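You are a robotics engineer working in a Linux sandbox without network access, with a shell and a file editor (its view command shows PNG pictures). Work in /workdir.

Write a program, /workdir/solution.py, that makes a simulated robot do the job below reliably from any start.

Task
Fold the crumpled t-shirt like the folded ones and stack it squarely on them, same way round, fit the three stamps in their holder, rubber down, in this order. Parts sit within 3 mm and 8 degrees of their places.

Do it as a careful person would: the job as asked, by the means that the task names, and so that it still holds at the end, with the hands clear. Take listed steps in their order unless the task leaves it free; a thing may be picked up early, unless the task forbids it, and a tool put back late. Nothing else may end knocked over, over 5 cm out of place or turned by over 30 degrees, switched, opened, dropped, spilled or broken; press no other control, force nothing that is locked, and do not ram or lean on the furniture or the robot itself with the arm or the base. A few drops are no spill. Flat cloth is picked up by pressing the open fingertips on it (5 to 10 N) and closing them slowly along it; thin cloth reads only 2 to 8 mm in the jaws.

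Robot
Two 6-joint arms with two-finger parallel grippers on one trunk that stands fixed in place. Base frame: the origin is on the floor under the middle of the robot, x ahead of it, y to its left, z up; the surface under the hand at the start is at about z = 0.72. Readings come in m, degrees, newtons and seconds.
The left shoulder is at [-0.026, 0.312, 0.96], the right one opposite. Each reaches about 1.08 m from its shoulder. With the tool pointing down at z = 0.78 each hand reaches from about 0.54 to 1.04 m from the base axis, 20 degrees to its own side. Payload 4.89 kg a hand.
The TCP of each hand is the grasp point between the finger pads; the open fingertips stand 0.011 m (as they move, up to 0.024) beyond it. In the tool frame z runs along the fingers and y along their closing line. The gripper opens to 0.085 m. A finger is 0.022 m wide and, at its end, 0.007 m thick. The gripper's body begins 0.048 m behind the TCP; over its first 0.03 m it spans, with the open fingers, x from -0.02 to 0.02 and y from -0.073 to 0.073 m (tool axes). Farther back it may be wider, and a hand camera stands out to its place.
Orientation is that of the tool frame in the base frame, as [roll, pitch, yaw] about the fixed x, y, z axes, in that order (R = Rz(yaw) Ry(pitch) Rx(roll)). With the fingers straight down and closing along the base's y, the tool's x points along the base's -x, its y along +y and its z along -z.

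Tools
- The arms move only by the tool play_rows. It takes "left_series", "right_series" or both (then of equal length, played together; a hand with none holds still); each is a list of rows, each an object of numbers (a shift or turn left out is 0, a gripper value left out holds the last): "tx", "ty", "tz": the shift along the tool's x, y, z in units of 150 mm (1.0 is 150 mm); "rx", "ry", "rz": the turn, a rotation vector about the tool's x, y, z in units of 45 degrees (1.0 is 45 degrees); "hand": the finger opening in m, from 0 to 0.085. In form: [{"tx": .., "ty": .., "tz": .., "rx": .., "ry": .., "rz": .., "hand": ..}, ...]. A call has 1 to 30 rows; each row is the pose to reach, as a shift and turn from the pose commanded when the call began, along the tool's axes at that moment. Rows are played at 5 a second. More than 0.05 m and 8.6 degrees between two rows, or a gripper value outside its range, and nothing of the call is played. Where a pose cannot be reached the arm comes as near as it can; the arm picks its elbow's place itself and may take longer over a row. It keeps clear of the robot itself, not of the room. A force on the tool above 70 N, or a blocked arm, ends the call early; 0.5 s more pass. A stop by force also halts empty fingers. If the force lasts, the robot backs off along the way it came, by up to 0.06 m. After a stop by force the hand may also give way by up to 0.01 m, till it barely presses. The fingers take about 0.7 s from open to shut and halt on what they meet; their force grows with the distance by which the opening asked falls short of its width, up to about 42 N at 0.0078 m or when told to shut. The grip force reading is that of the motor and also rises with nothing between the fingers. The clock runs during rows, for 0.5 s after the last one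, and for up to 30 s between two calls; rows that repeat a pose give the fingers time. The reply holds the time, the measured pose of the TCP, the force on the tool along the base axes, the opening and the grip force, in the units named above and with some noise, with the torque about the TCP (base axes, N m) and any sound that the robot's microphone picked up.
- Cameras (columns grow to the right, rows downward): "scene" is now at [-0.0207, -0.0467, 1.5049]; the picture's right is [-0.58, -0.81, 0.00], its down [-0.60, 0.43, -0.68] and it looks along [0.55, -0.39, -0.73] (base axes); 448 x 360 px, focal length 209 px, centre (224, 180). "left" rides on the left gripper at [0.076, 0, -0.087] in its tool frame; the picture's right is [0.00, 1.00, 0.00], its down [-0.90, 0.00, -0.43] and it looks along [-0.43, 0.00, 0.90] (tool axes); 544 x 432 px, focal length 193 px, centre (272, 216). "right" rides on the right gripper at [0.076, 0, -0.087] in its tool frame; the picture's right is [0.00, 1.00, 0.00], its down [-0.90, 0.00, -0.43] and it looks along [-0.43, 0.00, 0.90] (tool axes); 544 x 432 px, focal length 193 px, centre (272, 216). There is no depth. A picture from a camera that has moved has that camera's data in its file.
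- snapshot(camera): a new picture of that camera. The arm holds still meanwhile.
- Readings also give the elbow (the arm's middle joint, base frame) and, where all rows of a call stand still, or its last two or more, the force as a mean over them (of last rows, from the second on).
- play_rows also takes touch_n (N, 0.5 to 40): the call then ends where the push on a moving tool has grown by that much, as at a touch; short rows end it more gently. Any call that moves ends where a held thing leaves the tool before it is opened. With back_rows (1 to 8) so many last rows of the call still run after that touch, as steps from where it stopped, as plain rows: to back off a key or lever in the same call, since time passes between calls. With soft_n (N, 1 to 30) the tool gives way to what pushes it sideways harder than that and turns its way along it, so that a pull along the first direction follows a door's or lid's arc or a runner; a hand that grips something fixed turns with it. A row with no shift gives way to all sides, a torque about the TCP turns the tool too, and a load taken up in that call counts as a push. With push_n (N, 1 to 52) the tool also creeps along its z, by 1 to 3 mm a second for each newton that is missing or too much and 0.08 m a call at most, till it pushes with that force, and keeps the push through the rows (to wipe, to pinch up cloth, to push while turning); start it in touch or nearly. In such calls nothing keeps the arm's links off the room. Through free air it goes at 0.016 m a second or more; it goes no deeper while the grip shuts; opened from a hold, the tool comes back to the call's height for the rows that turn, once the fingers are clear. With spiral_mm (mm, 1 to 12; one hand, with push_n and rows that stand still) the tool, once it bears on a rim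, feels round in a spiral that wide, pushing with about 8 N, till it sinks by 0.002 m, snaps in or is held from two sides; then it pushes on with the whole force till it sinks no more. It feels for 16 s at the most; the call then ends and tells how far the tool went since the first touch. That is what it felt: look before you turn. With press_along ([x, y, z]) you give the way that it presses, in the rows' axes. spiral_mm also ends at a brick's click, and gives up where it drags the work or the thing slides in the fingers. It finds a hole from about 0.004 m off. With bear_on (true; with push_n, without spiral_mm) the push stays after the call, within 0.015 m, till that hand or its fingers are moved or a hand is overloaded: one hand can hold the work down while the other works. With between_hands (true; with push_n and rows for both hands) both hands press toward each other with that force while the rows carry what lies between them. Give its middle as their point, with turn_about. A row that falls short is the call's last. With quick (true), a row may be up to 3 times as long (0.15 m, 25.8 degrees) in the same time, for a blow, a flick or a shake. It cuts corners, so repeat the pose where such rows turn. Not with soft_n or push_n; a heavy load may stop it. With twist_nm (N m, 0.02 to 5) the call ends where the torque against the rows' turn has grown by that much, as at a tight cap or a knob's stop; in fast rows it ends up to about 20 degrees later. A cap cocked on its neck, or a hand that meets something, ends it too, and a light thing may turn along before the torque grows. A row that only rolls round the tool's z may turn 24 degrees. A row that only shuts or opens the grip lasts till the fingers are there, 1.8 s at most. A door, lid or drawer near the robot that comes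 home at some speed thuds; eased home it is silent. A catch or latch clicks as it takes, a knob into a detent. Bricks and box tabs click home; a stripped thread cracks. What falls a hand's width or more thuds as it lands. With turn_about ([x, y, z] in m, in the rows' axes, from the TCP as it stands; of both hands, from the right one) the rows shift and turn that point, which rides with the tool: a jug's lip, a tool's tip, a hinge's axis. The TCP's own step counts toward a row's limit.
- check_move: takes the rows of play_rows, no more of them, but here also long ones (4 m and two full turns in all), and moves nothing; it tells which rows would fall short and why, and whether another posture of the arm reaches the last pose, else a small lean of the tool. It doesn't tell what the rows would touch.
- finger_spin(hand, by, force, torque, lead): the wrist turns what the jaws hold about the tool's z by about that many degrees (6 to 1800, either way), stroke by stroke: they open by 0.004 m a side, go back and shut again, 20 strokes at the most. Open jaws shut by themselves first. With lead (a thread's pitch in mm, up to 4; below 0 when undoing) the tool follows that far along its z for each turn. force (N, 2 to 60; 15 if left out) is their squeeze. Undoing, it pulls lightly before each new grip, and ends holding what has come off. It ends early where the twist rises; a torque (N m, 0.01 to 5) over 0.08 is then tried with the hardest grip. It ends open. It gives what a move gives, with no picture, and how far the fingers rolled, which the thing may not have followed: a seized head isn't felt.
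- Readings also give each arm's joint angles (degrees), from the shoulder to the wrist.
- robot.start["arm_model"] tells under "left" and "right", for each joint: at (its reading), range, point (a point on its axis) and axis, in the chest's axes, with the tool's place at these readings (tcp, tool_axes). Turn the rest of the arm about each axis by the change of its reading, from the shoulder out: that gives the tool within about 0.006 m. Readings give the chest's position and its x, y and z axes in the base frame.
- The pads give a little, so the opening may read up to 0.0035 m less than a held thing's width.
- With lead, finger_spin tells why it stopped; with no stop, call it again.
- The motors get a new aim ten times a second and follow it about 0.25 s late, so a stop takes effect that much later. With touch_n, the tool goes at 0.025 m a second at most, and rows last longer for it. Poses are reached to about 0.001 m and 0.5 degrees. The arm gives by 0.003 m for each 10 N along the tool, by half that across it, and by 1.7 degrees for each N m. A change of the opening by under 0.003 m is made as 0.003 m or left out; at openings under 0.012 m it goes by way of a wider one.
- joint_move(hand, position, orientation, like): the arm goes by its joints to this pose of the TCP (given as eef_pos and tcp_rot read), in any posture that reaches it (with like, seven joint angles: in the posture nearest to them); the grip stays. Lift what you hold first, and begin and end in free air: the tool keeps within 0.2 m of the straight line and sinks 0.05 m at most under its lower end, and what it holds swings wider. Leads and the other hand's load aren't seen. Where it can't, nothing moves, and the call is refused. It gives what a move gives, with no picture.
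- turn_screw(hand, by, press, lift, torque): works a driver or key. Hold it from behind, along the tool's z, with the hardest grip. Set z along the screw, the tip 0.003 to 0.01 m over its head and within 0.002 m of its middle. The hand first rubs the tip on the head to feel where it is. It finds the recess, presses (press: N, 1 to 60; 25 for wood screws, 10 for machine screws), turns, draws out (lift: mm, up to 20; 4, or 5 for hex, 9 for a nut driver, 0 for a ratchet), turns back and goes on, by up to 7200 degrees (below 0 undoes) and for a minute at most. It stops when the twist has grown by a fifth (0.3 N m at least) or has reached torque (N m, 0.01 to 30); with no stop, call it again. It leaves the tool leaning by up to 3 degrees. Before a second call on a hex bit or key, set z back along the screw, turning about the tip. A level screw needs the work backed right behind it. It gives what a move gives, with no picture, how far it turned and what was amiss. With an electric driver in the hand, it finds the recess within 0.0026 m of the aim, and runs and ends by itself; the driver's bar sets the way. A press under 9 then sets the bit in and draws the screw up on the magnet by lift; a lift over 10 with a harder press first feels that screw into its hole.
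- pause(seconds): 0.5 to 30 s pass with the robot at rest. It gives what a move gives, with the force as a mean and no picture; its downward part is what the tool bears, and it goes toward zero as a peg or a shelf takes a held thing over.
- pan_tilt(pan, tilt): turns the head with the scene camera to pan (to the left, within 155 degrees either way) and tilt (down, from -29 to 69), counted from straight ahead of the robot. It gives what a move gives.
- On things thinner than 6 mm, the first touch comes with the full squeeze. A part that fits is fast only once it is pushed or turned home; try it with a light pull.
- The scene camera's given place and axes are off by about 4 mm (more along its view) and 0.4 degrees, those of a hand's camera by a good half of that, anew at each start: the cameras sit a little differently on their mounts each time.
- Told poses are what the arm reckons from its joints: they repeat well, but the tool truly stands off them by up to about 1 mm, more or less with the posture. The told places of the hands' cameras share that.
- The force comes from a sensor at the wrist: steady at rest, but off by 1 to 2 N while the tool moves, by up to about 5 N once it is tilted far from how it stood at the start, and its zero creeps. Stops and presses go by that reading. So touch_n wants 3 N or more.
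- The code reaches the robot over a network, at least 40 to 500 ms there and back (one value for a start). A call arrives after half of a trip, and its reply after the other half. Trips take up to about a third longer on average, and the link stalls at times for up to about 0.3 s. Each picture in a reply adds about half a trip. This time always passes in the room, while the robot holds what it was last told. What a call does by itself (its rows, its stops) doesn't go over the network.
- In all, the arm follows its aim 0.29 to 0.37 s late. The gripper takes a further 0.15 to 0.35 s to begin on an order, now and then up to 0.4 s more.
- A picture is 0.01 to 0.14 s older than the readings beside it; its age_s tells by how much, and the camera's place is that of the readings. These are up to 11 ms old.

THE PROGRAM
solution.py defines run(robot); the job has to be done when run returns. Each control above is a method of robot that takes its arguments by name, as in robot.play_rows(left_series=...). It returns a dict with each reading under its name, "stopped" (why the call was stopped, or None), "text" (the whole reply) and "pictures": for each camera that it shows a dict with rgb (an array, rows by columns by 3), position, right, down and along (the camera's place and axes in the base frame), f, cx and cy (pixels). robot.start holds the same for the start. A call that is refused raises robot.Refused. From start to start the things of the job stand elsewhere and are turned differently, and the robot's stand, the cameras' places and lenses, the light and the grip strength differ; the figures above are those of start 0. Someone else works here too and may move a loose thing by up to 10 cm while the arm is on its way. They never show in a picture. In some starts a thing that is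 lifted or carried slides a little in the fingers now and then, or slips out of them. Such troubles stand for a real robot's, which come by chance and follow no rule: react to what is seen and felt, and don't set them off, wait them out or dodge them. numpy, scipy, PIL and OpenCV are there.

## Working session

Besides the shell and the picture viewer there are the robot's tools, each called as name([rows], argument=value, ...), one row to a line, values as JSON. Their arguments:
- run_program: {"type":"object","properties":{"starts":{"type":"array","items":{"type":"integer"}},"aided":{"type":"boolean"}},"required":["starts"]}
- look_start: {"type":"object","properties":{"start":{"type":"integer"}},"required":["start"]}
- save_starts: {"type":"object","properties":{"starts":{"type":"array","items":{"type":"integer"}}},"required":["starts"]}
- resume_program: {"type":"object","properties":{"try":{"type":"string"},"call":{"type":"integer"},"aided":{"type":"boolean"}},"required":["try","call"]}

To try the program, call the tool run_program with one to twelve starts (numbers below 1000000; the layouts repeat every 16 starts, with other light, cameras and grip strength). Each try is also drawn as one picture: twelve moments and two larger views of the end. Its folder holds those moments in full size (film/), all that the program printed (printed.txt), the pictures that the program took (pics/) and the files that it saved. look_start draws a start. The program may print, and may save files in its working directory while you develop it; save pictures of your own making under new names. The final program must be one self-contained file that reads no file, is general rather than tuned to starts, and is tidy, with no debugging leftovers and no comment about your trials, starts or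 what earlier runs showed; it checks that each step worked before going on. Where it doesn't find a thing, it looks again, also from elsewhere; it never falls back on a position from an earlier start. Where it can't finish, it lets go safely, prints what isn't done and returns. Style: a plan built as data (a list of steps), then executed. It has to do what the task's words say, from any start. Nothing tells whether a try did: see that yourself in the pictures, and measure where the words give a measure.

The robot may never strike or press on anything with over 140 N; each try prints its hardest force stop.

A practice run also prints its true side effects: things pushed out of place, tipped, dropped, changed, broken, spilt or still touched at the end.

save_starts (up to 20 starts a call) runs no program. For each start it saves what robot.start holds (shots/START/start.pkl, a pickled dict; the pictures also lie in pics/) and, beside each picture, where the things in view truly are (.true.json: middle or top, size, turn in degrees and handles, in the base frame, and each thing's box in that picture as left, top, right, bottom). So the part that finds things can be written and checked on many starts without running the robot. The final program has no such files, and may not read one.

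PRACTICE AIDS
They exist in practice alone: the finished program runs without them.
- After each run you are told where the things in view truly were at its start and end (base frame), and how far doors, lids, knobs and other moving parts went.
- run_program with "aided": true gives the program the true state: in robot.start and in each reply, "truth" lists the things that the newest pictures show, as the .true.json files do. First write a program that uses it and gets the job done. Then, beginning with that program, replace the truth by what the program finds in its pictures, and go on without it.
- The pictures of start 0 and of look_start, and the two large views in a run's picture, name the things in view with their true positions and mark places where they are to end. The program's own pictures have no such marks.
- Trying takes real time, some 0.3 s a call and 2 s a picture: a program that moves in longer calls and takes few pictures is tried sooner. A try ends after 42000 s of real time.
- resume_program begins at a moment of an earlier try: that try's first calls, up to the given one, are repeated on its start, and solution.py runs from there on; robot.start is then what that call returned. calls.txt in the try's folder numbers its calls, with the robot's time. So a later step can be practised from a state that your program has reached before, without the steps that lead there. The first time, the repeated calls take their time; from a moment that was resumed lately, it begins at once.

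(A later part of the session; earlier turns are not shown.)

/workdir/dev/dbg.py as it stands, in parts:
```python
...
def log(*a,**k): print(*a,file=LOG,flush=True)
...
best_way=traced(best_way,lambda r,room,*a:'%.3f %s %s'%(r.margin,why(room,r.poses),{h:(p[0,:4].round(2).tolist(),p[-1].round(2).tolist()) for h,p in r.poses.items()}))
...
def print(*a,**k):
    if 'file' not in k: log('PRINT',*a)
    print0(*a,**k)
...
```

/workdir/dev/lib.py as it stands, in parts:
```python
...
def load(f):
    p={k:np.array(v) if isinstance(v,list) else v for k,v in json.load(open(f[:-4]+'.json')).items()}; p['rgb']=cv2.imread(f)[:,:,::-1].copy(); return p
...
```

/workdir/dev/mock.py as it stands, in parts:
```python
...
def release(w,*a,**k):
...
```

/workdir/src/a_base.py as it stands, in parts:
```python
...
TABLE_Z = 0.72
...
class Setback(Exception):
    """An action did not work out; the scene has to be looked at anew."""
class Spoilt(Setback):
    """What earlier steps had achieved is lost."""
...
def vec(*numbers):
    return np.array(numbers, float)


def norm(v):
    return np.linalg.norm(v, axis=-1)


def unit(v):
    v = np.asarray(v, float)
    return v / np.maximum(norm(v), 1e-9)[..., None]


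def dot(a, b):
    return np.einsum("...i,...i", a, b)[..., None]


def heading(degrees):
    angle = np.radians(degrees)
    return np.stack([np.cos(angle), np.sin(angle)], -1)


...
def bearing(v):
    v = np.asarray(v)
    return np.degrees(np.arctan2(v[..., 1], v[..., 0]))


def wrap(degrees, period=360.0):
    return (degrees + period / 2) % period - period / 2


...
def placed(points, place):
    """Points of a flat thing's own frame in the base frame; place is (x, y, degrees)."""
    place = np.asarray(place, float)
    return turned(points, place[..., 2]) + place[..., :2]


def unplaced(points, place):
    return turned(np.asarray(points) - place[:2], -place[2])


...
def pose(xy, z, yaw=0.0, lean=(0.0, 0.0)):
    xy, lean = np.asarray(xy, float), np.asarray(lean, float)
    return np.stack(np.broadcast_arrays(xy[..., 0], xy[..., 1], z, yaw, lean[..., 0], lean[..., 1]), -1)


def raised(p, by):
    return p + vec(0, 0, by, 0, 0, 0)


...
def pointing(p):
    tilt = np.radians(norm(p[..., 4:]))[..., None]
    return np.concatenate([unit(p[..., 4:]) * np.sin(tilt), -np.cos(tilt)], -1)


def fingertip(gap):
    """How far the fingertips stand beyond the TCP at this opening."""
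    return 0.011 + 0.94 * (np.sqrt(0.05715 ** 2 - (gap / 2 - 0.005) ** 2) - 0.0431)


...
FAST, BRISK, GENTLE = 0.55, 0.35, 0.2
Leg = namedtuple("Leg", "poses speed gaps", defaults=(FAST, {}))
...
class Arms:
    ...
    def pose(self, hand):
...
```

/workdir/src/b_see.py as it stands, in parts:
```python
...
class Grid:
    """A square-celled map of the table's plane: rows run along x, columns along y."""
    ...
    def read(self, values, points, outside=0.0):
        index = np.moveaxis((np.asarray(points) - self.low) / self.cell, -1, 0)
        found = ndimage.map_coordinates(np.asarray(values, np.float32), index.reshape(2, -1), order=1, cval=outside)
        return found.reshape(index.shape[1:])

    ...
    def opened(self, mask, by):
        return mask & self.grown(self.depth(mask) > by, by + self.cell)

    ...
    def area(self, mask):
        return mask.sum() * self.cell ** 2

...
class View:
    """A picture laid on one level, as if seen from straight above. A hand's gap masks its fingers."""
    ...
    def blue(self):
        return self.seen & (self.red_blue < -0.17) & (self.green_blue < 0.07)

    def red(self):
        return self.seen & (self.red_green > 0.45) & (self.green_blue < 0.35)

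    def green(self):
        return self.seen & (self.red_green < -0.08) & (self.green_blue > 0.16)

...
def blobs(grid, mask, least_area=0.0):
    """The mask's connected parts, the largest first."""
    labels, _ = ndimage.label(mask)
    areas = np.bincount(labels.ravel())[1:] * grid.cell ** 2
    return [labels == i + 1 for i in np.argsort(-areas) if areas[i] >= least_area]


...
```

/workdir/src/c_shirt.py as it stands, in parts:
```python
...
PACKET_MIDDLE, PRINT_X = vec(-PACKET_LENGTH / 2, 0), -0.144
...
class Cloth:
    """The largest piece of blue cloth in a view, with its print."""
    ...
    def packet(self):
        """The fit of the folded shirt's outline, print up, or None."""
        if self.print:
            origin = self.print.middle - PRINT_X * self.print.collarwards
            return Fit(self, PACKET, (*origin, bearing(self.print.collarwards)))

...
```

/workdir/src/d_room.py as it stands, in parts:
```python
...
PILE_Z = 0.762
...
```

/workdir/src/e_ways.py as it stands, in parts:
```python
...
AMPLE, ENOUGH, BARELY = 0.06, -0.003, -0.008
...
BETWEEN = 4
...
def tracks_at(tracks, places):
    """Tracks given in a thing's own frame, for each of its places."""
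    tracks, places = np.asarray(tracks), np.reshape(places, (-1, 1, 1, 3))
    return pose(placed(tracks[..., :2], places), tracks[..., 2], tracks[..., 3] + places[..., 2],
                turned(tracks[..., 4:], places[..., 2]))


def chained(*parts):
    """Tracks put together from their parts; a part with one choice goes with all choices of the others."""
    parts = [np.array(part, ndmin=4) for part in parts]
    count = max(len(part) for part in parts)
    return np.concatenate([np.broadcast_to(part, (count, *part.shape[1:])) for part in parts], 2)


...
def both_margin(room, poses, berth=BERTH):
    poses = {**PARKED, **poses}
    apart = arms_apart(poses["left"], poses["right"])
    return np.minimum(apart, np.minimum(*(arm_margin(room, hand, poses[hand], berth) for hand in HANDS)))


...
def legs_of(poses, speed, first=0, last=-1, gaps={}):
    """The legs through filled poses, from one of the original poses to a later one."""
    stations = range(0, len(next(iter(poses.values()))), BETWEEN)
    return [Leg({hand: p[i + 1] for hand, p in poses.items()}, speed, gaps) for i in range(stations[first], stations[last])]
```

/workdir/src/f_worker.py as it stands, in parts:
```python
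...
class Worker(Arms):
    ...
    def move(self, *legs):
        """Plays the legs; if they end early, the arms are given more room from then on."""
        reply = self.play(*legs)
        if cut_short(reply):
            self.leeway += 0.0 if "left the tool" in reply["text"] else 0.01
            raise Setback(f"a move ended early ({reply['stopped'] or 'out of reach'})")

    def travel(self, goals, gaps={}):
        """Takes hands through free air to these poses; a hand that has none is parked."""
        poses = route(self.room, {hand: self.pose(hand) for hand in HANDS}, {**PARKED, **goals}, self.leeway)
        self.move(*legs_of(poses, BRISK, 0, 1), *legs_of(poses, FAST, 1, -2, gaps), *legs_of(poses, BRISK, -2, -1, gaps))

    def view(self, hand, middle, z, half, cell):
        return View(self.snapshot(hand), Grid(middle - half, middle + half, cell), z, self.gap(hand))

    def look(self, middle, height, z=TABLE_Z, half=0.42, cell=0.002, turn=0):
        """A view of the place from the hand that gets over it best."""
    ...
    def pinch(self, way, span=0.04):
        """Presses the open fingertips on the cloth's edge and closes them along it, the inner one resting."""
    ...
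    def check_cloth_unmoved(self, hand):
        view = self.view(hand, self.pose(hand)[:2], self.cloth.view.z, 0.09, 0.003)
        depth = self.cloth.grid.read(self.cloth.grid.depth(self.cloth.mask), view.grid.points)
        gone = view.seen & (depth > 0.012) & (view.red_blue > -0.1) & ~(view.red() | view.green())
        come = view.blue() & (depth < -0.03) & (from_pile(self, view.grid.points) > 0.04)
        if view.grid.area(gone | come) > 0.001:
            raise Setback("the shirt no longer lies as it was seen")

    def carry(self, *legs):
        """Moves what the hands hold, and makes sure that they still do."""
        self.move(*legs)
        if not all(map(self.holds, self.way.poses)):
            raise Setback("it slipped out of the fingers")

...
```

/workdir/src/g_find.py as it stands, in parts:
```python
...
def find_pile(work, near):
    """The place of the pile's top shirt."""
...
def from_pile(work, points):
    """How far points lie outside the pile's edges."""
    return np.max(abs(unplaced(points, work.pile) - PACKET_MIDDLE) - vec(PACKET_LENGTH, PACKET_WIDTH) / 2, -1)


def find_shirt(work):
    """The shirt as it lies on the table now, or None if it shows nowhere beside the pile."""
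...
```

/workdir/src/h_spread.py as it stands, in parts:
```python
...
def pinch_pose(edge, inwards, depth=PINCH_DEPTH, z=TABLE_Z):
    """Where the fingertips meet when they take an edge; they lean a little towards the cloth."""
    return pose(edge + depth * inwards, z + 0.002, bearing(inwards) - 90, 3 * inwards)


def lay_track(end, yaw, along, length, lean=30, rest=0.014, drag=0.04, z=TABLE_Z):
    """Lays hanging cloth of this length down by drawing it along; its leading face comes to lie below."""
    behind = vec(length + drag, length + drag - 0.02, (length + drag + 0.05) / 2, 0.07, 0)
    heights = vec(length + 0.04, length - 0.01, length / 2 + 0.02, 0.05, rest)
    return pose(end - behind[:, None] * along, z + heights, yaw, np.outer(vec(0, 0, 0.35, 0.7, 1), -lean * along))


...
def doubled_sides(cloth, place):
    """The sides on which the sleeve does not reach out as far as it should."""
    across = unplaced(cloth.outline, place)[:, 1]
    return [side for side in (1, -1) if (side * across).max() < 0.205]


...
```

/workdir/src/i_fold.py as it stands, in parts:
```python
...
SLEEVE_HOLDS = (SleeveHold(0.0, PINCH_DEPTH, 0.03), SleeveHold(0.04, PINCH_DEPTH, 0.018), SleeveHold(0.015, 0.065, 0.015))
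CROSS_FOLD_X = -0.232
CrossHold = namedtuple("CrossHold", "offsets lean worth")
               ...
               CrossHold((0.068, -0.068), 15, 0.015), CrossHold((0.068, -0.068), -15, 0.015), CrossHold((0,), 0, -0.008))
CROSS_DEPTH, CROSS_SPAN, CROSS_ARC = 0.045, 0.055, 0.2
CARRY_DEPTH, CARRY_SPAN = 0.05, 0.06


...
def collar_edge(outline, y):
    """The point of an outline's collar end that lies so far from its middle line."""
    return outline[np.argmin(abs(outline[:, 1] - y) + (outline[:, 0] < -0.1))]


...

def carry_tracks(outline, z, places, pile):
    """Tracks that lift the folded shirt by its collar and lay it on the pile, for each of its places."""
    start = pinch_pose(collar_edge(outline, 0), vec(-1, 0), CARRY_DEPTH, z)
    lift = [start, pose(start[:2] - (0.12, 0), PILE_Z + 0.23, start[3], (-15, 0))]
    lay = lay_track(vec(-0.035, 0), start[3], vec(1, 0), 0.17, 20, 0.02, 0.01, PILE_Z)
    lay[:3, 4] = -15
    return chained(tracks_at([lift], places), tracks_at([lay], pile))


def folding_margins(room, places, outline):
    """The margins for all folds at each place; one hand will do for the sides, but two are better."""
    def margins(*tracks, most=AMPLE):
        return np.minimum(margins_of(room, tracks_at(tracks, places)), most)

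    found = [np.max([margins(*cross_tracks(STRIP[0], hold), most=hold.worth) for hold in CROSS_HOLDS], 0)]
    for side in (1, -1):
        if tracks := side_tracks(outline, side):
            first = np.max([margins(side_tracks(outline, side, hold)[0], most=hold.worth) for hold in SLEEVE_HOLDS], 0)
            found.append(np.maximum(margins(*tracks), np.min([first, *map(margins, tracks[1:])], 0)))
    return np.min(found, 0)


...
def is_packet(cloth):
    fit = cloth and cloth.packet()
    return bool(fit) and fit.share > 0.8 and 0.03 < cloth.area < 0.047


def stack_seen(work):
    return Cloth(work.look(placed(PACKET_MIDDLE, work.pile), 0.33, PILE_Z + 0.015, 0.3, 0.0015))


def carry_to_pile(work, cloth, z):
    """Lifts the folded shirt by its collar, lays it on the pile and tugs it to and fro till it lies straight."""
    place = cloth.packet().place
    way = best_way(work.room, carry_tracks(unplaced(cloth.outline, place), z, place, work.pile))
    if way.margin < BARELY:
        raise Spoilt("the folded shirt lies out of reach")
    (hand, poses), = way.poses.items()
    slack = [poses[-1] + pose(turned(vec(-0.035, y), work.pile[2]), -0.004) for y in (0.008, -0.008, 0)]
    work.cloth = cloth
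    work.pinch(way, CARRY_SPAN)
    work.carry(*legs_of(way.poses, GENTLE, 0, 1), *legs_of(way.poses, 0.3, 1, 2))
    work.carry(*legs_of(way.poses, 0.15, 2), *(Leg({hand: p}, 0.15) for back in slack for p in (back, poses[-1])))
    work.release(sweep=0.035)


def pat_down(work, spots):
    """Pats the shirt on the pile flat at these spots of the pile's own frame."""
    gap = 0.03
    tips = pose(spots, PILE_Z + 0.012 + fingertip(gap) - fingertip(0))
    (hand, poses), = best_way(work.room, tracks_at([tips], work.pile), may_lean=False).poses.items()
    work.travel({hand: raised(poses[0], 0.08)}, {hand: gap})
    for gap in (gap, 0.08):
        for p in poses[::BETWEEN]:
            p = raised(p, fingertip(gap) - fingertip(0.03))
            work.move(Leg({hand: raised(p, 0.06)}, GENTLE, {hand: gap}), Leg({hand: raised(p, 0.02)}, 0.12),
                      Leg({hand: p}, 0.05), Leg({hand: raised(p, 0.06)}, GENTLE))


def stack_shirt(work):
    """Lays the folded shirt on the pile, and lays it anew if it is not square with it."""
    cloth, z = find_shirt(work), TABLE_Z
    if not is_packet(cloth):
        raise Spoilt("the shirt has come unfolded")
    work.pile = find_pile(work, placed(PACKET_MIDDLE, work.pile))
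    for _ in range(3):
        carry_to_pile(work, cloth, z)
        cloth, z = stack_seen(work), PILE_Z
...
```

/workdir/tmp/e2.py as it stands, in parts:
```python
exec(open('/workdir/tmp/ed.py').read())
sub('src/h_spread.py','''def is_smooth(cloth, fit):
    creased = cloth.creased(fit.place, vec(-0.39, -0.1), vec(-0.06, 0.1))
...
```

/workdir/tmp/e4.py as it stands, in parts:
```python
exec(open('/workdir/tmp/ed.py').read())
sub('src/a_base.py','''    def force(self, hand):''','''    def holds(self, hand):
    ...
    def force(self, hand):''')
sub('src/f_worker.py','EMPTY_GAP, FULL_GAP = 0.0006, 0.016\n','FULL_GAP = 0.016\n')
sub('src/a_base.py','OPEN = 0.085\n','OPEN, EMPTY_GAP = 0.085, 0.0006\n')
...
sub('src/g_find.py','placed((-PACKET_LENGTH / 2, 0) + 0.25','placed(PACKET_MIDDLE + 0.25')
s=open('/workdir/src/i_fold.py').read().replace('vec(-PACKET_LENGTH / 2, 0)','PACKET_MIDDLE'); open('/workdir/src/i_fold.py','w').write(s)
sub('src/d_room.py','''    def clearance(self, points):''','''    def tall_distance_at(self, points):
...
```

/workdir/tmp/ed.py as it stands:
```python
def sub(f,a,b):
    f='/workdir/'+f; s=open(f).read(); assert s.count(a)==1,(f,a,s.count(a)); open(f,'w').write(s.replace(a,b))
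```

View /workdir/tmp/a.png

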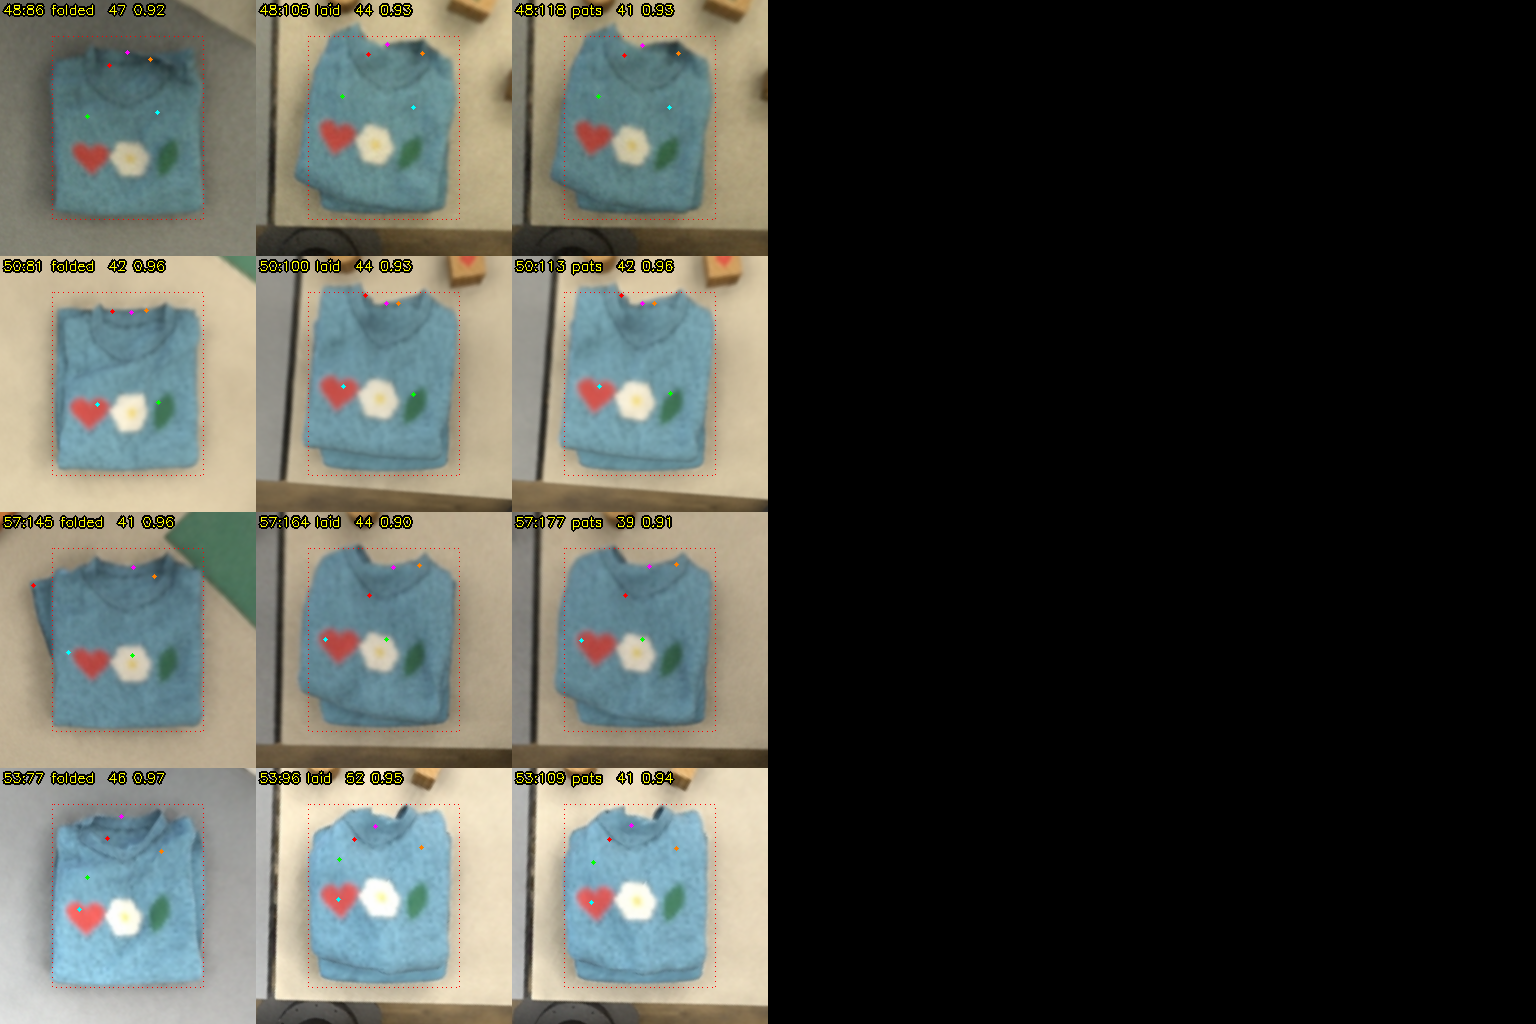

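```bash
cd /workdir && cat > tmp/t12.py <<'EOF'
exec(open('/workdir/dev/lib.py').read())
import re
for run in (14,18,20):
  for d in sorted(glob.glob(f'/workdir/runs/{run:03d}_start*')):
    S={int(l.split()[1]):l for l in open(d+'/log.txt').read().split('\n') if l.startswith('SEEN')}; out=[]
    for f in sorted(glob.glob(d+'/s*_seen*png')):
        n=int(os.path.basename(f)[1:4])
        if n not in S: continue
        l=S[n]; p=load(f)
        try: pl=vec(*eval(re.search(r'\[.*\]',l)[0])); z=float(l.split(']')[1].split()[0])
        except Exception: out.append('?'+l[:60]); continue
        c=placed(PACKET_MIDDLE,pl); v=View(p,Grid(c-.11,c+.11,.001),z+.035); g=v.grid
        r,gr=blobs(g,v.red(),.0002),blobs(g,g.opened(v.green(),.002),.0001)
        if not r or not gr: out.append(l.split()[2]+' none'); continue
        h,lf=(unplaced(g.points[m[0]].mean(0),pl) for m in (r,gr))
        out.append('%s[%+.0f x%.0f y%.0f w%.0f t%s]'%(l.split()[2],90-bearing(h-lf),(h+lf)[0]*500,(h+lf)[1]*500,norm(h-lf)*1000,l.split('thick')[1].split()[0] if 'thick' in l else ''))
    print(d[-12:],' '.join(out))
EOF
python tmp/t12.py; cat dev/e11.py
```

```text
s/014_start0 

CAP=122
ORDERS={0:'two drag saw two wiggle buckle two',4:'saw two base two oversaw drag two',9:'drag saw wiggle buckle base oversaw drag',13:'saw drag buckle wiggle oversaw base saw',
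 11:'wiggle saw drag base buckle oversaw wiggle',12:'oversaw base saw drag wiggle buckle saw'}
def vtracks(outline,z0,place,target,v):
    if v=='two': return carry_tracks(outline,z0,place,target,CARRY_HOLDS[0]),1
    z1=PILE_Z; start=pinch_pose(collar_edge(outline,0.),vec(-1,0),.05,z0); s=start[:2]; y=start[3]
    first=[start,pose(s-(.12,0),PILE_Z+.23,y,(-15,0))]
    if 'over' in v: first=[start,pose(s-(.05,0),z0+.065,y),pose(s-(.15,0),z0+.12,y,(15,0)),pose(s-(.2,0),z0+.15,y,(15,0)),pose(s-(.18,0),PILE_Z+.23,y)]
    e=vec(-.05,0); lay=lay_track(e,y,vec(1,0),.17,20,CARRY_REST,.01,z1); lay[:3,4]=-15
    P=lambda x,z,l=-15,d=0:pose((x,d),z1+z,y,(l,0))
    if v=='drag': lay=np.array([P(-.265,.21,0),P(-.265,.115,0),P(-.2,.075,-5),P(-.12,.04,-15),lay[-1]])
    if v=='wiggle': lay=np.vstack([lay[:2],P(-.195,.125,d=.04),P(-.18,.115,d=-.04),P(-.16,.095,d=.035),P(-.14,.07,d=-.025),lay[3:]])
    if v=='buckle': lay=np.vstack([lay[:2],P(-.205,.12),P(-.185,.075),lay[3:]])
    if 'saw' in v: lay=np.vstack([lay,P(-.085,.016,-20,.008),lay[-1],P(-.085,.016,-20,-.008),lay[-1],P(-.085,.016,-20),lay[-1]])
    return chained(tracks_at([first],place),tracks_at([lay],target)),len(first)-1
def peek(work):
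    p=work.pose(next(iter(work.way.poses))); work.call('pan_tilt',pan=float(np.clip(bearing(p[:2]),-70,70)),tilt=48); work.snapshot('scene')
def vcarry(work,cloth,z0,target,v):
    place=cloth.packet().place; o=unplaced(cloth.outline,place)
    for v in (v,'saw','base'):
        T,n=vtracks(o,z0,place,target,v); way=best_way(work.room,T)
        if way.margin>ENOUGH: break
    log('VARIANT',v,z0,way.margin)
    work.check_cloth_unmoved=lambda h:None; work.cloth=cloth; work.pinch(way,CARRY_SPAN)
    work.carry(*legs_of(way.poses,GENTLE,0,n),*legs_of(way.poses,.3,n,n+1))
    if z0==TABLE_Z: peek(work)
    work.move(*legs_of(way.poses,.15,n+1)); work.release(sweep=.035); return v
def seen(work,tag,target,z1):
    c=Cloth(work.look(placed(vec(-PACKET_LENGTH/2,0),target),0.3,z1+.02,0.19,0.0015)); sh=SPY.true['blue t-shirt']; f=c.packet()
    o=unplaced(c.outline,target); log('SEEN',SPY.n,tag,target.round(4).tolist(),z1,'x %.3f %.3f y %.3f %.3f'%(o[:,0].min(),o[:,0].max(),o[:,1].min(),o[:,1].max()),'thick %.0f'%((sh['top_z']-z1)*1000),'share %.2f'%(f.share if f else 0))
    log('   corners',unplaced(np.array(sh['corners']+[sh['neck']])[:,:2],target).round(3).tolist(),SPY.true.get('folded blue t-shirt'))
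    return c
def stack_shirt(work):
    cloth=find_shirt(work)
    if not is_packet(cloth): raise Spoilt("the shirt has come unfolded")
    home=cloth.packet().place; cloth=seen(work,'folded',home,TABLE_Z)
    work.pile=find_pile(work,placed(vec(-PACKET_LENGTH/2,0),work.pile)); z0=TABLE_Z
    for k,v in enumerate(ORDERS.get(LAYOUT,ORDERS[13]).split()):
        try:
            v=vcarry(work,cloth,z0,work.pile,v); z0=PILE_Z; cloth=seen(work,v,work.pile,z0)
            if not cloth.print: break
        except Setback as e: log('treat',e); work.let_go(); break
def setup(spy):
    global LAYOUT; LAYOUT=spy.layout()
PLAN[5]=PLAN[5]._replace(action=stack_shirt); PLAN=PLAN[:6]+PLAN[-1:]Traceback (most recent call last):
  File "/workdir/tmp/t12.py", line 5, in <module>
    S={int(l.split()[1]):l for l in open(d+'/log.txt').read().split('\n') if l.startswith('SEEN')}; out=[]
       ~~~^^^^^^^^^^^^^^
ValueError: invalid literal for int() with base 10: 'laid'
```

```bash
cd /workdir && sed -i 's/for run in (14,18,20)/for run in (18,20)/' tmp/t12.py && python tmp/t12.py && OB=0 N=7 python dev/stk.py 18 0 4 9 13 11 12 && echo OK
```

```text
s/018_start0 folded[-1 x-138 y18 w84 t58] saw[-5 x-152 y13 w94 t60]
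/018_start11 
/018_start12 folded[+3 x-135 y4 w89 t38] oversaw[+13 x-129 y7 w89 t43] base[+6 x-117 y8 w90 t51]
/018_start13 folded[+5 x-125 y-9 w89 t54]
s/018_start4 folded[+4 x-157 y3 w83 t61] saw[-4 x-172 y8 w87 t50] two[+2 x-162 y17 w89 t52]
s/018_start9 folded[-1 x-140 y5 w90 t39] drag[+0 x-143 y-2 w86 t6]
/020_start48 folded[+1 x-145 y-0 w91 t47] laid[+13 x-130 y14 w89 t44] pats[+13 x-131 y14 w90 t41]
/020_start50 folded[+0 x-143 y4 w88 t42] laid[+11 x-128 y7 w92 t44] pats[+10 x-131 y6 w91 t42]
/020_start53 folded[-2 x-133 y8 w87 t46] laid[+2 x-115 y8 w91 t52] pats[+1 x-118 y8 w93 t41]
/020_start54 folded[+1 x-137 y3 w83 t46] folded[+0 x-140 y3 w84 t42] folded[+0 x-139 y2 w84 t42] folded[+0 x-139 y3 w84 t42]
/020_start57 folded[+1 x-137 y0 w90 t41] laid[+12 x-125 y7 w91 t44] pats[+10 x-127 y5 w90 t39]
/020_start62 
OK
```

View /workdir/tmp/a.png

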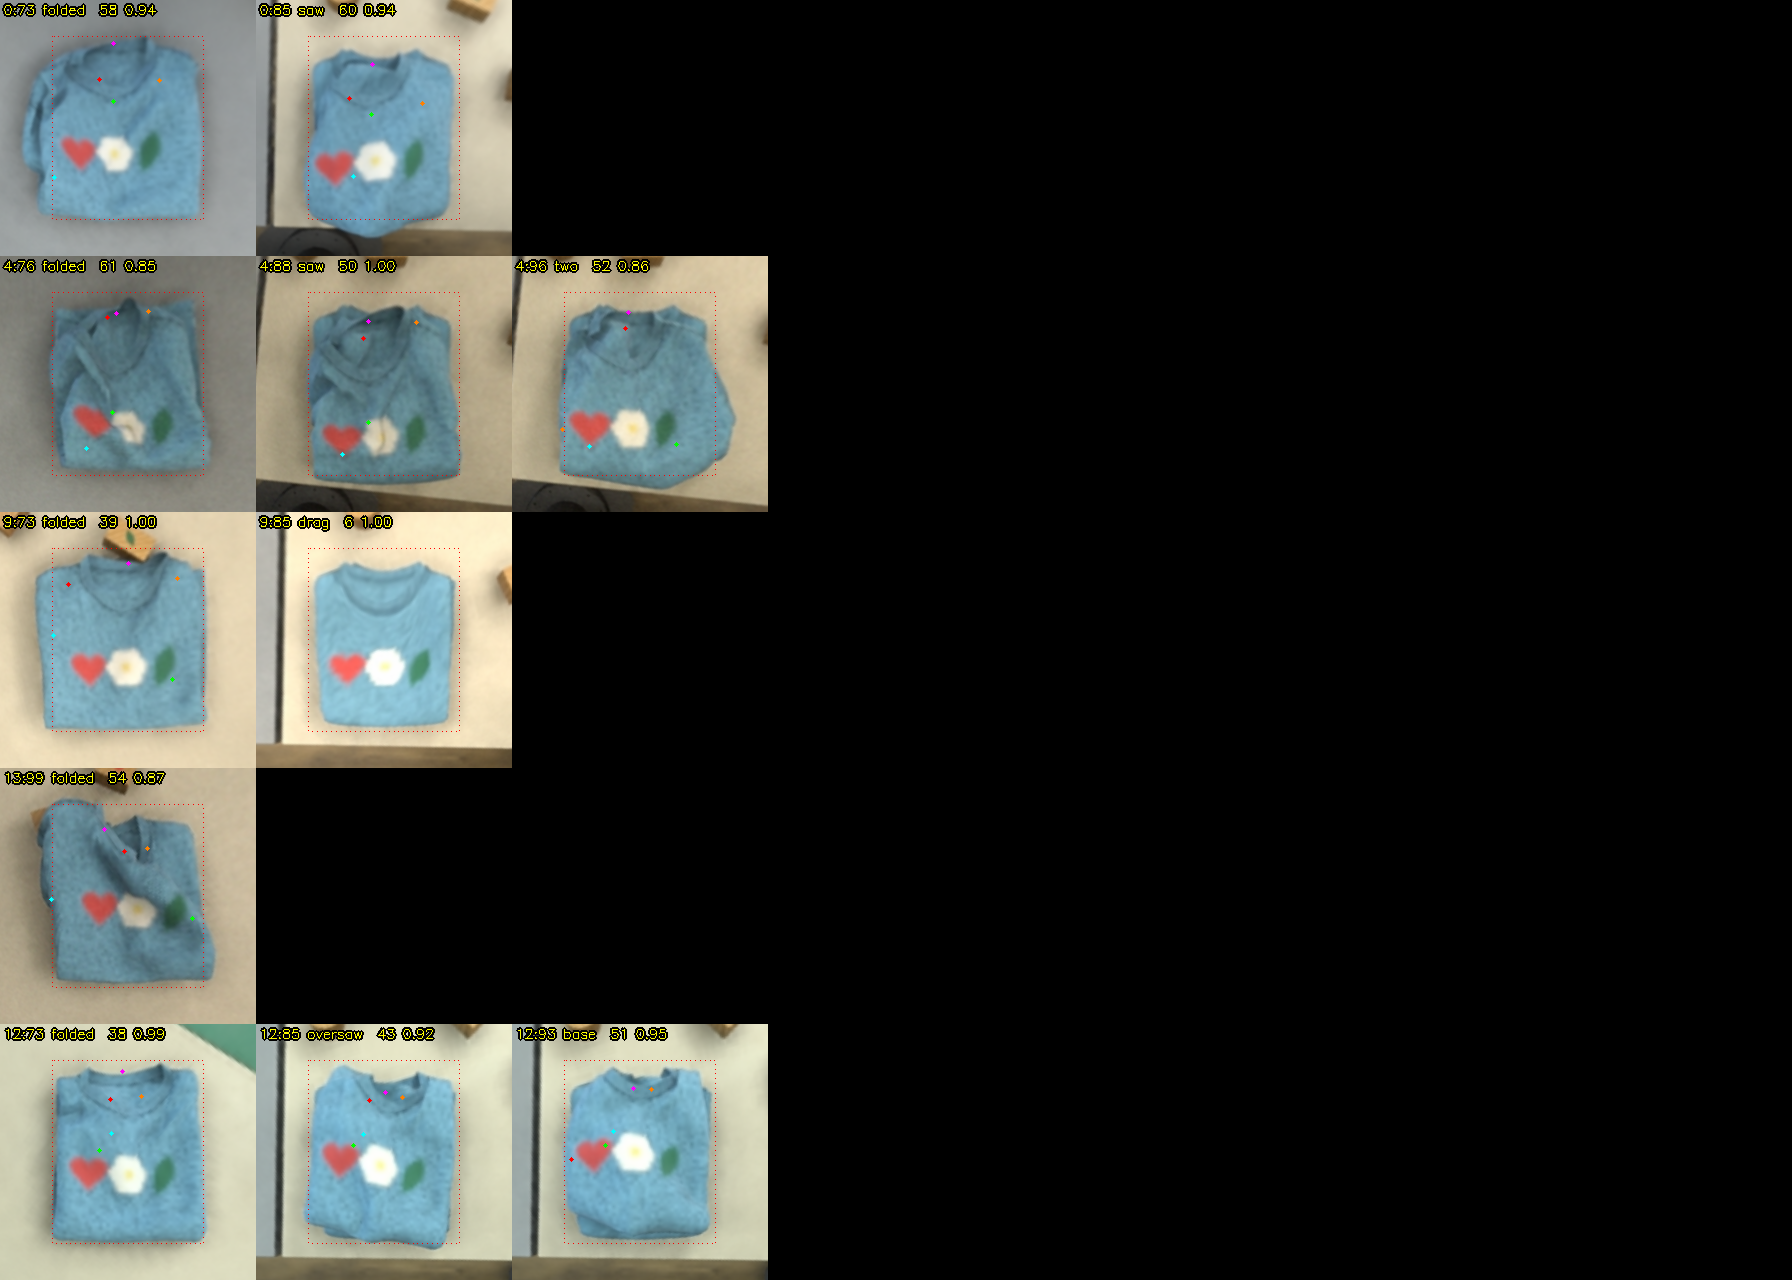

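```bash
cd /workdir && cp -r src tmp/src_r20 && grep -h "PRINT\| t " runs/020_start48/log.txt | tail -2 | cut -c1-150; python - <<'EOF'
exec(open('/workdir/tmp/ed.py').read())
# 1. unmoved check
sub('src/f_worker.py','''        view = self.view(hand, self.pose(hand)[:2], self.cloth.view.z, 0.09, 0.003)
        depth = self.cloth.grid.read(self.cloth.grid.depth(self.cloth.mask), view.grid.points)
        gone = view.seen & (depth > 0.012) & (view.red_blue > -0.1) & ~(view.red() | view.green())
        come = view.blue() & (depth < -0.03) & (from_pile(self, view.grid.points) > 0.04)
        if view.grid.area(gone | come) > 0.001:
''','''        cloth, view = self.cloth, self.view(hand, self.pose(hand)[:2], self.cloth.view.z, 0.09, 0.003)
        depth, unprinted = (cloth.grid.read(cloth.grid.depth(mask), view.grid.points)
                            for mask in (cloth.mask, ~cloth.mask | cloth.view.blue()))
        gone = view.seen & (depth > 0.012) & (unprinted > 0.045) & (view.red_blue > -0.1)
        come = view.blue() & (depth < -0.03) & (from_pile(self, view.grid.points) > 0.04)
        if view.grid.area(gone | come) > 0.001 * (1 + 2 * self.setbacks):
''')
# 2. combing
sub('src/h_spread.py','''    """The sides on which the sleeve does not reach out as far as it should."""
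    across = unplaced(cloth.outline, place)[:, 1]
    return [side for side in (1, -1) if (side * across).max() < 0.205]
''','''    """The sides on which the sleeve lies doubled back on top: short, with a sharp corner at the shoulder."""
    x, y = unplaced(cloth.outline, place).T

    def reach(side, level_x):
        return (side * y * (abs(x - level_x) < 0.028)).max()

    return [side for side in (1, -1) if reach(side, -0.06) > reach(side, -0.176) + 0.015 and (side * y).max() < 0.205]
''')
# 3./4./5. lay
sub('src/i_fold.py','CROSS_FOLD_X = -0.232','CROSS_FOLD_X = -0.24')
sub('src/i_fold.py','''CROSS_DEPTH, CROSS_SPAN, CROSS_ARC = 0.045, 0.055, 0.2
CARRY_DEPTH, CARRY_SPAN = 0.05, 0.06
''','''CROSS_DEPTH, CROSS_SPAN, CROSS_ARC = 0.045, 0.055, 0.25
CARRY_DEPTH, CARRY_SPAN = 0.055, 0.065
LAY_X, LAY_ALLOWANCE = -0.044, vec(-0.006, 9.0)
PAT_SPOTS = np.array([(-0.18, 0), (-0.125, 0), (-0.07, 0)])
''')
s=open('src/i_fold.py').read()
a=s.index('def carry_tracks'); b=s.index('def folding_margins')
s=s[:a]+'''def amended(poses, pile, aside, turn):
    """Poses over the pile, turned about its print and shifted to its left."""
    pivot = placed(vec(PRINT_X, 0), pile)
    return tracks_at(poses - pose(pivot, 0), (*pivot + aside * heading(pile[2] + 90), turn))[0, 0]


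def carry_tracks(outline, z, places, pile):
    """Tracks that lift the folded shirt by its collar, lay it on the pile and tug it to and fro, for each place."""
    start = pinch_pose(collar_edge(outline, 0), vec(-1, 0), CARRY_DEPTH, z)
    lift = [start, pose(start[:2] - (0.12, 0), PILE_Z + 0.23, start[3], (-15, 0))]
    lay = lay_track(vec(LAY_X, 0), start[3], vec(1, 0), 0.17, 20, 0.02, 0.01, PILE_Z)
    lay[:3, 4] = -15
    tugs = [p for y in (0.008, -0.008, 0) for p in (lay[-1] + pose((-0.035, y), -0.004), lay[-1])]
    return chained(tracks_at([lift], places), amended(tracks_at(np.vstack([lay, tugs]), pile), pile, *LAY_ALLOWANCE))


'''+s[b:]
a=s.index('def stack_seen')
s=s[:a]+'''def stack_seen(work):
    return Cloth(work.look(placed(PACKET_MIDDLE, work.pile), 0.33, PILE_Z + 0.015, 0.3, 0.0015))


def print_in(view):
    """Where the print's heart and leaf appear in a view, and how each would shift if it lay higher."""
    grid, eye = view.grid, vec(*view.picture["position"])
    marks = [blobs(grid, grid.opened(colour(view), 0.003), 0.0001) for colour in (View.red, View.green)]
    if not all(marks):
        raise Setback("the print is not in view")
    spots = np.array([grid.points[pieces[0]].mean(0) for pieces in marks])
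    return spots, (eye[:2] - spots) / (eye[2] - view.z)


def print_off(work, views):
    """How far to the left of the pile's print the shirt's lies, and how far it is turned, from two views."""
    (first, first_shift), (second, second_shift) = map(print_in, views)
    parallax = first_shift - second_shift
    heights = np.clip(dot(second - first, parallax) / dot(parallax, parallax), -0.02, 0.02)
    heart, leaf = unplaced(second + second_shift * heights, work.pile)
    return vec((heart + leaf)[1] / 2, bearing(heart - leaf) - 90)


def held_views(work, hand, p):
    """Views of the print by the hand that holds the shirt at this pose, leaning to and fro about its fingertips."""
    views = []
    for lean in (15, 42, 0):
        leaning = p + pose((0, 0), 0, 0, -lean * unit(p[4:]))
        leaning[:3] += fingertip(0) * (pointing(p) - pointing(leaning))
        work.move(Leg({hand: leaning}, GENTLE))
        if lean:
            views.append(work.view(hand, placed(vec(PRINT_X, 0), work.pile), PILE_Z + 0.035, 0.09, 0.001))
    return views


def carry_to_pile(work, cloth, z):
    """Lifts the folded shirt onto the pile, and lays it again from the same hold while it lies askew."""
    place = cloth.packet().place
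    way = best_way(work.room, carry_tracks(unplaced(cloth.outline, place), z, place, work.pile))
    if way.margin < BARELY:
        raise Spoilt("the folded shirt lies out of reach")
    (hand, poses), = way.poses.items()
    work.cloth = cloth
    work.pinch(way, CARRY_SPAN)
    work.carry(*legs_of(way.poses, GENTLE, 0, 1), *legs_of(way.poses, 0.3, 1, 2))
    lay = poses[2 * BETWEEN:]
    for lays_left in (3, 2, 1, 0):
        work.carry(*legs_of({hand: lay}, 0.15))
        try:
            off = print_off(work, held_views(work, hand, lay[-1]))
        except Setback:
            break
        better = amended(lay, work.pile, *-0.8 * np.clip(off, (-0.02, -14), (0.02, 14)))
        if not lays_left or norm(off / (0.009, 5)) < 1 or both_margin(work.room, {hand: better}).min() < ENOUGH:
            break
        work.carry(*legs_of({hand: lay[4 * BETWEEN::-1]}, GENTLE), Leg({hand: better[0]}, 0.1))
        lay[:] = better
    work.release(sweep=0.035)


def pat_down(work):
    """Pats the shirt on the pile flat, first along its middle and then to both sides of it."""
    (hand, poses), = best_way(work.room, tracks_at([pose(PAT_SPOTS, PILE_Z + 0.012)], work.pile), may_lean=False).poses.items()
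    work.travel({hand: raised(poses[0], 0.08)}, {hand: 0.03})
    for gap, p in itertools.product((0.03, 0.08), poses[::BETWEEN]):
        p = raised(p, fingertip(gap) - fingertip(0))
        work.move(Leg({hand: raised(p, 0.06)}, GENTLE, {hand: gap}), Leg({hand: raised(p, 0.02)}, 0.12),
                  Leg({hand: p}, 0.05), Leg({hand: raised(p, 0.06)}, GENTLE))


def lies_squarely(work, cloth):
    """Whether the shirt on the pile keeps within its edges, and its print lies as that of the pile."""
    aside, turn = unplaced(cloth.print.middle, work.pile)[1], wrap(bearing(cloth.print.collarwards) - work.pile[2])
    return from_pile(work, cloth.outline).max() < 0.02 and abs(aside) < 0.018 and abs(turn) < 8


def stack_shirt(work):
    """Lays the folded shirt on the pile, and lays it anew if it is not square with it."""
    cloth, z = find_shirt(work), TABLE_Z
    if not is_packet(cloth):
        raise Spoilt("the shirt has come unfolded")
    work.pile = find_pile(work, placed(PACKET_MIDDLE, work.pile))
    for _ in range(2):
        carry_to_pile(work, cloth, z)
        pat_down(work)
        cloth, z = stack_seen(work), PILE_Z
        if not is_packet(cloth):
            raise Spoilt("the shirt has come unfolded")
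        if lies_squarely(work, cloth):
            return
    raise Spoilt("the shirt does not lie squarely on the pile")
'''
open('src/i_fold.py','w').write(s)
EOF
cat dev/mock.py | head -120; cat dev/mockall.sh; cat dev/build.sh
```

```text
181  left=12 right=12 real 13 t 515.3  l [0.0202, 0.7701, 1.2002] F[-0.1, 0.0, 0.0] g0.0851/0.1 r [0.02, -0.7689, 1.2015] F[-1.0, -0.8, -0.6] g0.0/20.
PRINT All steps are done.
# kinematic mock with a scripted shirt. usage: mock.py layout
import sys,pickle,json,os,glob
L=int(sys.argv[1]); os.makedirs(f'/workdir/tmp/mock{L}',exist_ok=True); os.chdir(f'/workdir/tmp/mock{L}')
exec(compile(open('/workdir/solution.py').read(),'/workdir/solution.py','exec'))
def load(f):
    p={k:np.array(v) if isinstance(v,list) else v for k,v in json.load(open(f[:-4]+'.json')).items()}; p['rgb']=cv2.imread(f)[:,:,::-1].copy(); return p
SV=sorted(glob.glob(f'/workdir/runs/009_start{L}/s*sv*.png')); VIEWS=[View(load(f),ROOM_GRID,TABLE_Z,None if 'scene' in f else .085) for f in SV]
Room0=Room; ROOM=Room0(VIEWS); Room=lambda v:ROOM
T={}
for f in glob.glob(f'/workdir/shots/{L}/pics/*.true.json'):
    for t in json.load(open(f))['things']:
        if not(t['name'].startswith('folded') and t['centre'][2]<.74): T[t['name']]=t
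for f in glob.glob(f'/workdir/runs/009_start{L}/true*.json'): T.update(json.load(open(f)))
t=T.get('folded blue t-shirt') if L!=6 else dict(centre=[.35,.2],yaw=-45); PC=vec(*t['centre'][:2],t['yaw']+90); PILE=vec(*placed(vec(.107,0),PC),PC[2])
HOLD=vec(*ROOM.middle(ROOM.holders[0]),PC[2]); ST={s.name:vec(*T[s.name+' stamp']['centre'][:2],T[s.name+' stamp']['yaw']+90) if s.name+' stamp' in T else vec(*placed(vec(-.1,s.pocket[1]),HOLD),20) for s in STAMPS}
hp=load(glob.glob('/workdir/runs/007_start2/s*heap*.png')[0]); c=vec(*HEAPS[2]); HEAP=Cloth(View(hp,Grid(c-.2,c+.2,.002),.728,.085)).outline-c
o=T['blue t-shirt']; full=lambda a,b:pattern(a,b)[0]
SH=dict(poly=HEAP,place=vec(*HEAPS[L],bearing(vec(*o['own_corners'][3][:2])-HEAPS[L])-bearing(hp['own'][3,:2]-c)),pr=None,n=0)
class Mock:
    class Refused(Exception): pass
    def __init__(s):
        s.start=pickle.load(open(f'/workdir/shots/{L}/start.pkl','rb')); s.st=dict(s.start); s.st['text']=''; s.st['t']=0; s.start['truth']=list(T.values()); s.held=None
    def pan_tilt(s,**k): return dict(s.st)
    def snapshot(s,camera):
        if camera=='scene': return dict(pictures=s.start['pictures'],text='')
        R=Rotation.from_euler('xyz',s.st[camera+'_tcp_rot'],degrees=True).as_matrix()
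        p=dict(position=s.st[camera+'_eef_pos']+R@[.076,0,-.087],right=R@[0,1,0],down=R@[-.9025,0,-.4307],along=R@[-.4307,0,.9025],f=192.7,cx=272,cy=216)
        im=np.full((432,544,3),(200,186,156),np.uint8)
        def fill(q,z,col): cv2.fillPoly(im,[(np.stack(project(p,q,z),-1).clip(-2000,2000)*16).round().astype('i4')],col,cv2.LINE_AA,4)
        def pr(pl,z):
            for y,r,col in ((.049,.02,(220,70,70)),(0,.024,(240,240,230)),(-.049,.014,(50,130,90))): fill(placed(circle(2*r)[0]+(0,y),pl),z,col)
        B=(105,146,158); fill(placed(PACKET[0],PILE),.758,B); pr(vec(*placed(vec(-.138,0),PILE),PILE[2]),.758)
        z=SH.get('z',.728); fill(placed(SH['poly'],SH['place']),z,B)
        if SH['pr'] is not None: pr(vec(*placed(vec(*SH['pr'][:2]),SH['place']),SH['place'][2]+SH['pr'][2]),z)
        fill(placed(rectangle(*HOLDER_SIZE)[0],HOLD),RIM_Z,(230,140,68))
        for st in STAMPS: fill(placed(st.shape[0]+st.pocket,HOLD),RIM_Z,(190,116,56))
        for st,col in zip(STAMPS,((220,80,70),(230,205,70),(70,130,95))): fill(placed(st.shape[0],ST[st.name]),.752,(205,160,100)); fill(placed(circle(.014)[0],ST[st.name]),.752,col)
        p['rgb']=im; return dict(pictures={camera:p},text='')
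    def play_rows(s,**k):
        a=Arms(s); a.readings=s.st; R0={h:Rotation.from_euler('xyz',s.st[h+'_tcp_rot'],degrees=True) for h in HANDS}; p0={h:vec(*s.st[h+'_eef_pos']) for h in HANDS}
        hs=[h for h in HANDS if h+'_series' in k]; n=len(k[hs[0]+'_series']); assert n<=30; s.st['t']=round(s.st['t']+n*.2+1,1); w=where(1)
        for i in range(n):
            for h in hs:
                v=np.array([[0]*6]+[list(r.values())[:6] for r in k[h+'_series']]); d=v[i+1]-v[i]; q=3 if k.get('quick') else 1
                assert (Rotation.from_rotvec(v[i,3:]*45,degrees=True).inv()*Rotation.from_rotvec(v[i+1,3:]*45,degrees=True)).magnitude()<.15*q and norm(d[:3])*.15<=.05*q,(d,q)
                s.st[h+'_eef_pos']=(p0[h]+R0[h].apply(v[i+1,:3]*.15*(.2 if w=='pull_taut' else .6 if 'touch_n' in k and w!='grip_stamp' else 1))).round(4).tolist(); s.st[h+'_tcp_rot']=(R0[h]*Rotation.from_rotvec(v[i+1,3:]*45,degrees=True)).as_euler('xyz',degrees=True).tolist()
                if 'hand' in k[h+'_series'][i]: s.st[h+'_finger_gap']=max(.004,k[h+'_series'][i]['hand']+.009*(w=='grip_stamp'))
                s.st[h+'_grasp_force']=15; p=a.pose(h); st=posture(h,p).stretch
                if arm_margin(ROOM,h,p)<-.008: log('WARN margin',h,i,p,arm_margin(ROOM,h,p),arm_margin(None,h,p))
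                if st>.815 or st<.16 or abs(roll(h,p))>168: log('WARN',h,i,p,st,roll(h,p))
            ap=arms_apart(a.pose('left'),a.pose('right'))
            if ap<-.005: log('WARN apart',i,ap)
        return dict(s.st)
RNG=np.random.default_rng(int(os.environ.get('SEED',0))+100*L); NOISE=float(os.environ.get('NOISE',0))
rel0=Worker.release
def release(w,*a,**k):
    who=where(4); P=w.way.poses; E=np.array([p[-1] for p in P.values()]); S=np.array([p[-1-4*BETWEEN] for p in P.values()]); d=unit((E-S).mean(0)[:2]); m=E[:,:2].mean(0); ang=bearing(d)
    F0=np.array([p[0] for p in P.values()]); FU=(E[norm(F0[:,:2]-SH['place'][:2]).argmin(),:2]-m)@turned(d,90)>0
    if 'draw_out' in who: SH.update(poly=np.array([(.02,.01),(-.15,.07),(-.47,.08),(-.46,-.08),(-.15,-.04),(.02,-.01)]),place=vec(*m,ang),pr=(-.23,.01,-90),z=.728)
    elif 'by_ends' in who: SH.update(poly=np.vstack([[(-.105,0)],OPEN_SIDE[5:],np.multiply(OPEN_SIDE[:4:-1],(1,-1))]),place=vec(*(m+.11*d),ang),pr=(-.14,0,0) if FU else None)
    elif 'lay_flat' in who:
        e=RNG.uniform(-1,1,3)*NOISE; d=turned(d,7*e[2]); m=m+.008*e[:2]
        SH.update(poly=FLAT[0],place=vec(*(m+.069*d),bearing(d)) if 'shoulders' in where(5) else vec(*(m-.395*d),bearing(d)+180),pr=None,n=0)
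    elif 'fold_side' in who: SH['n']+=len(P); SH.update(poly=[0,full(SLANTED_SIDE,OPEN_SIDE),full(FOLDED_SIDE,OPEN_SIDE),full(FOLDED_SIDE,SLANTED_SIDE),STRIP[0],STRIP[0]][SH['n']])
    elif 'fold_across' in who: SH.update(poly=PACKET[0],place=vec(*placed(vec(-.44,0),SH['place']),SH['place'][2]+180),pr=(-.15,0,0))
    elif 'set_down' in who: n=min(ST,key=lambda k:norm(ST[k][:2]-F0[0,:2])); ST[n]=vec(*E[0,:2],ST[n][2]+E[0,3]-F0[0,3]); log('MOVED',n,F0[0,:2],E[0,:2])
    elif 'vcarry' in who: SH.update(place=PILE,z=.777)
    elif 'carry_to' in who: SH.update(place=PILE,z=.777)
    rel0(w,*a,**k)
Worker.release=release
t=time.time(); run(Mock()); print0('time',time.time()-t)
cd /workdir; printf '%s\n' ${@:-0 1 3 4 5 6 8 9 10 11 13 14} | xargs -P2 -I{} sh -c 'timeout 400 python dev/mock.py {} > tmp/mock{}.out 2>&1'
for L in ${@:-0 1 3 4 5 6 8 9 10 11 13 14}; do echo "== $L $(grep best_way tmp/mock$L/log.txt | head -16| awk '{printf "%s:%s ",substr($2,1,5),$4*1000}') $(grep -c WARN tmp/mock$L/log.txt)W $(grep -o ' t [0-9.]*' tmp/mock$L/log.txt | tail -1)"; grep -E 'PRINT|Error' tmp/mock$L/log.txt | grep -v 'All steps' | uniq | head -3 | cut -c1-150; done
#!/bin/sh
cd /workdir; cat src/*.py "$@" > solution.py; python -c "import ast;ast.parse(open('solution.py').read())"; wc -l solution.py
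```

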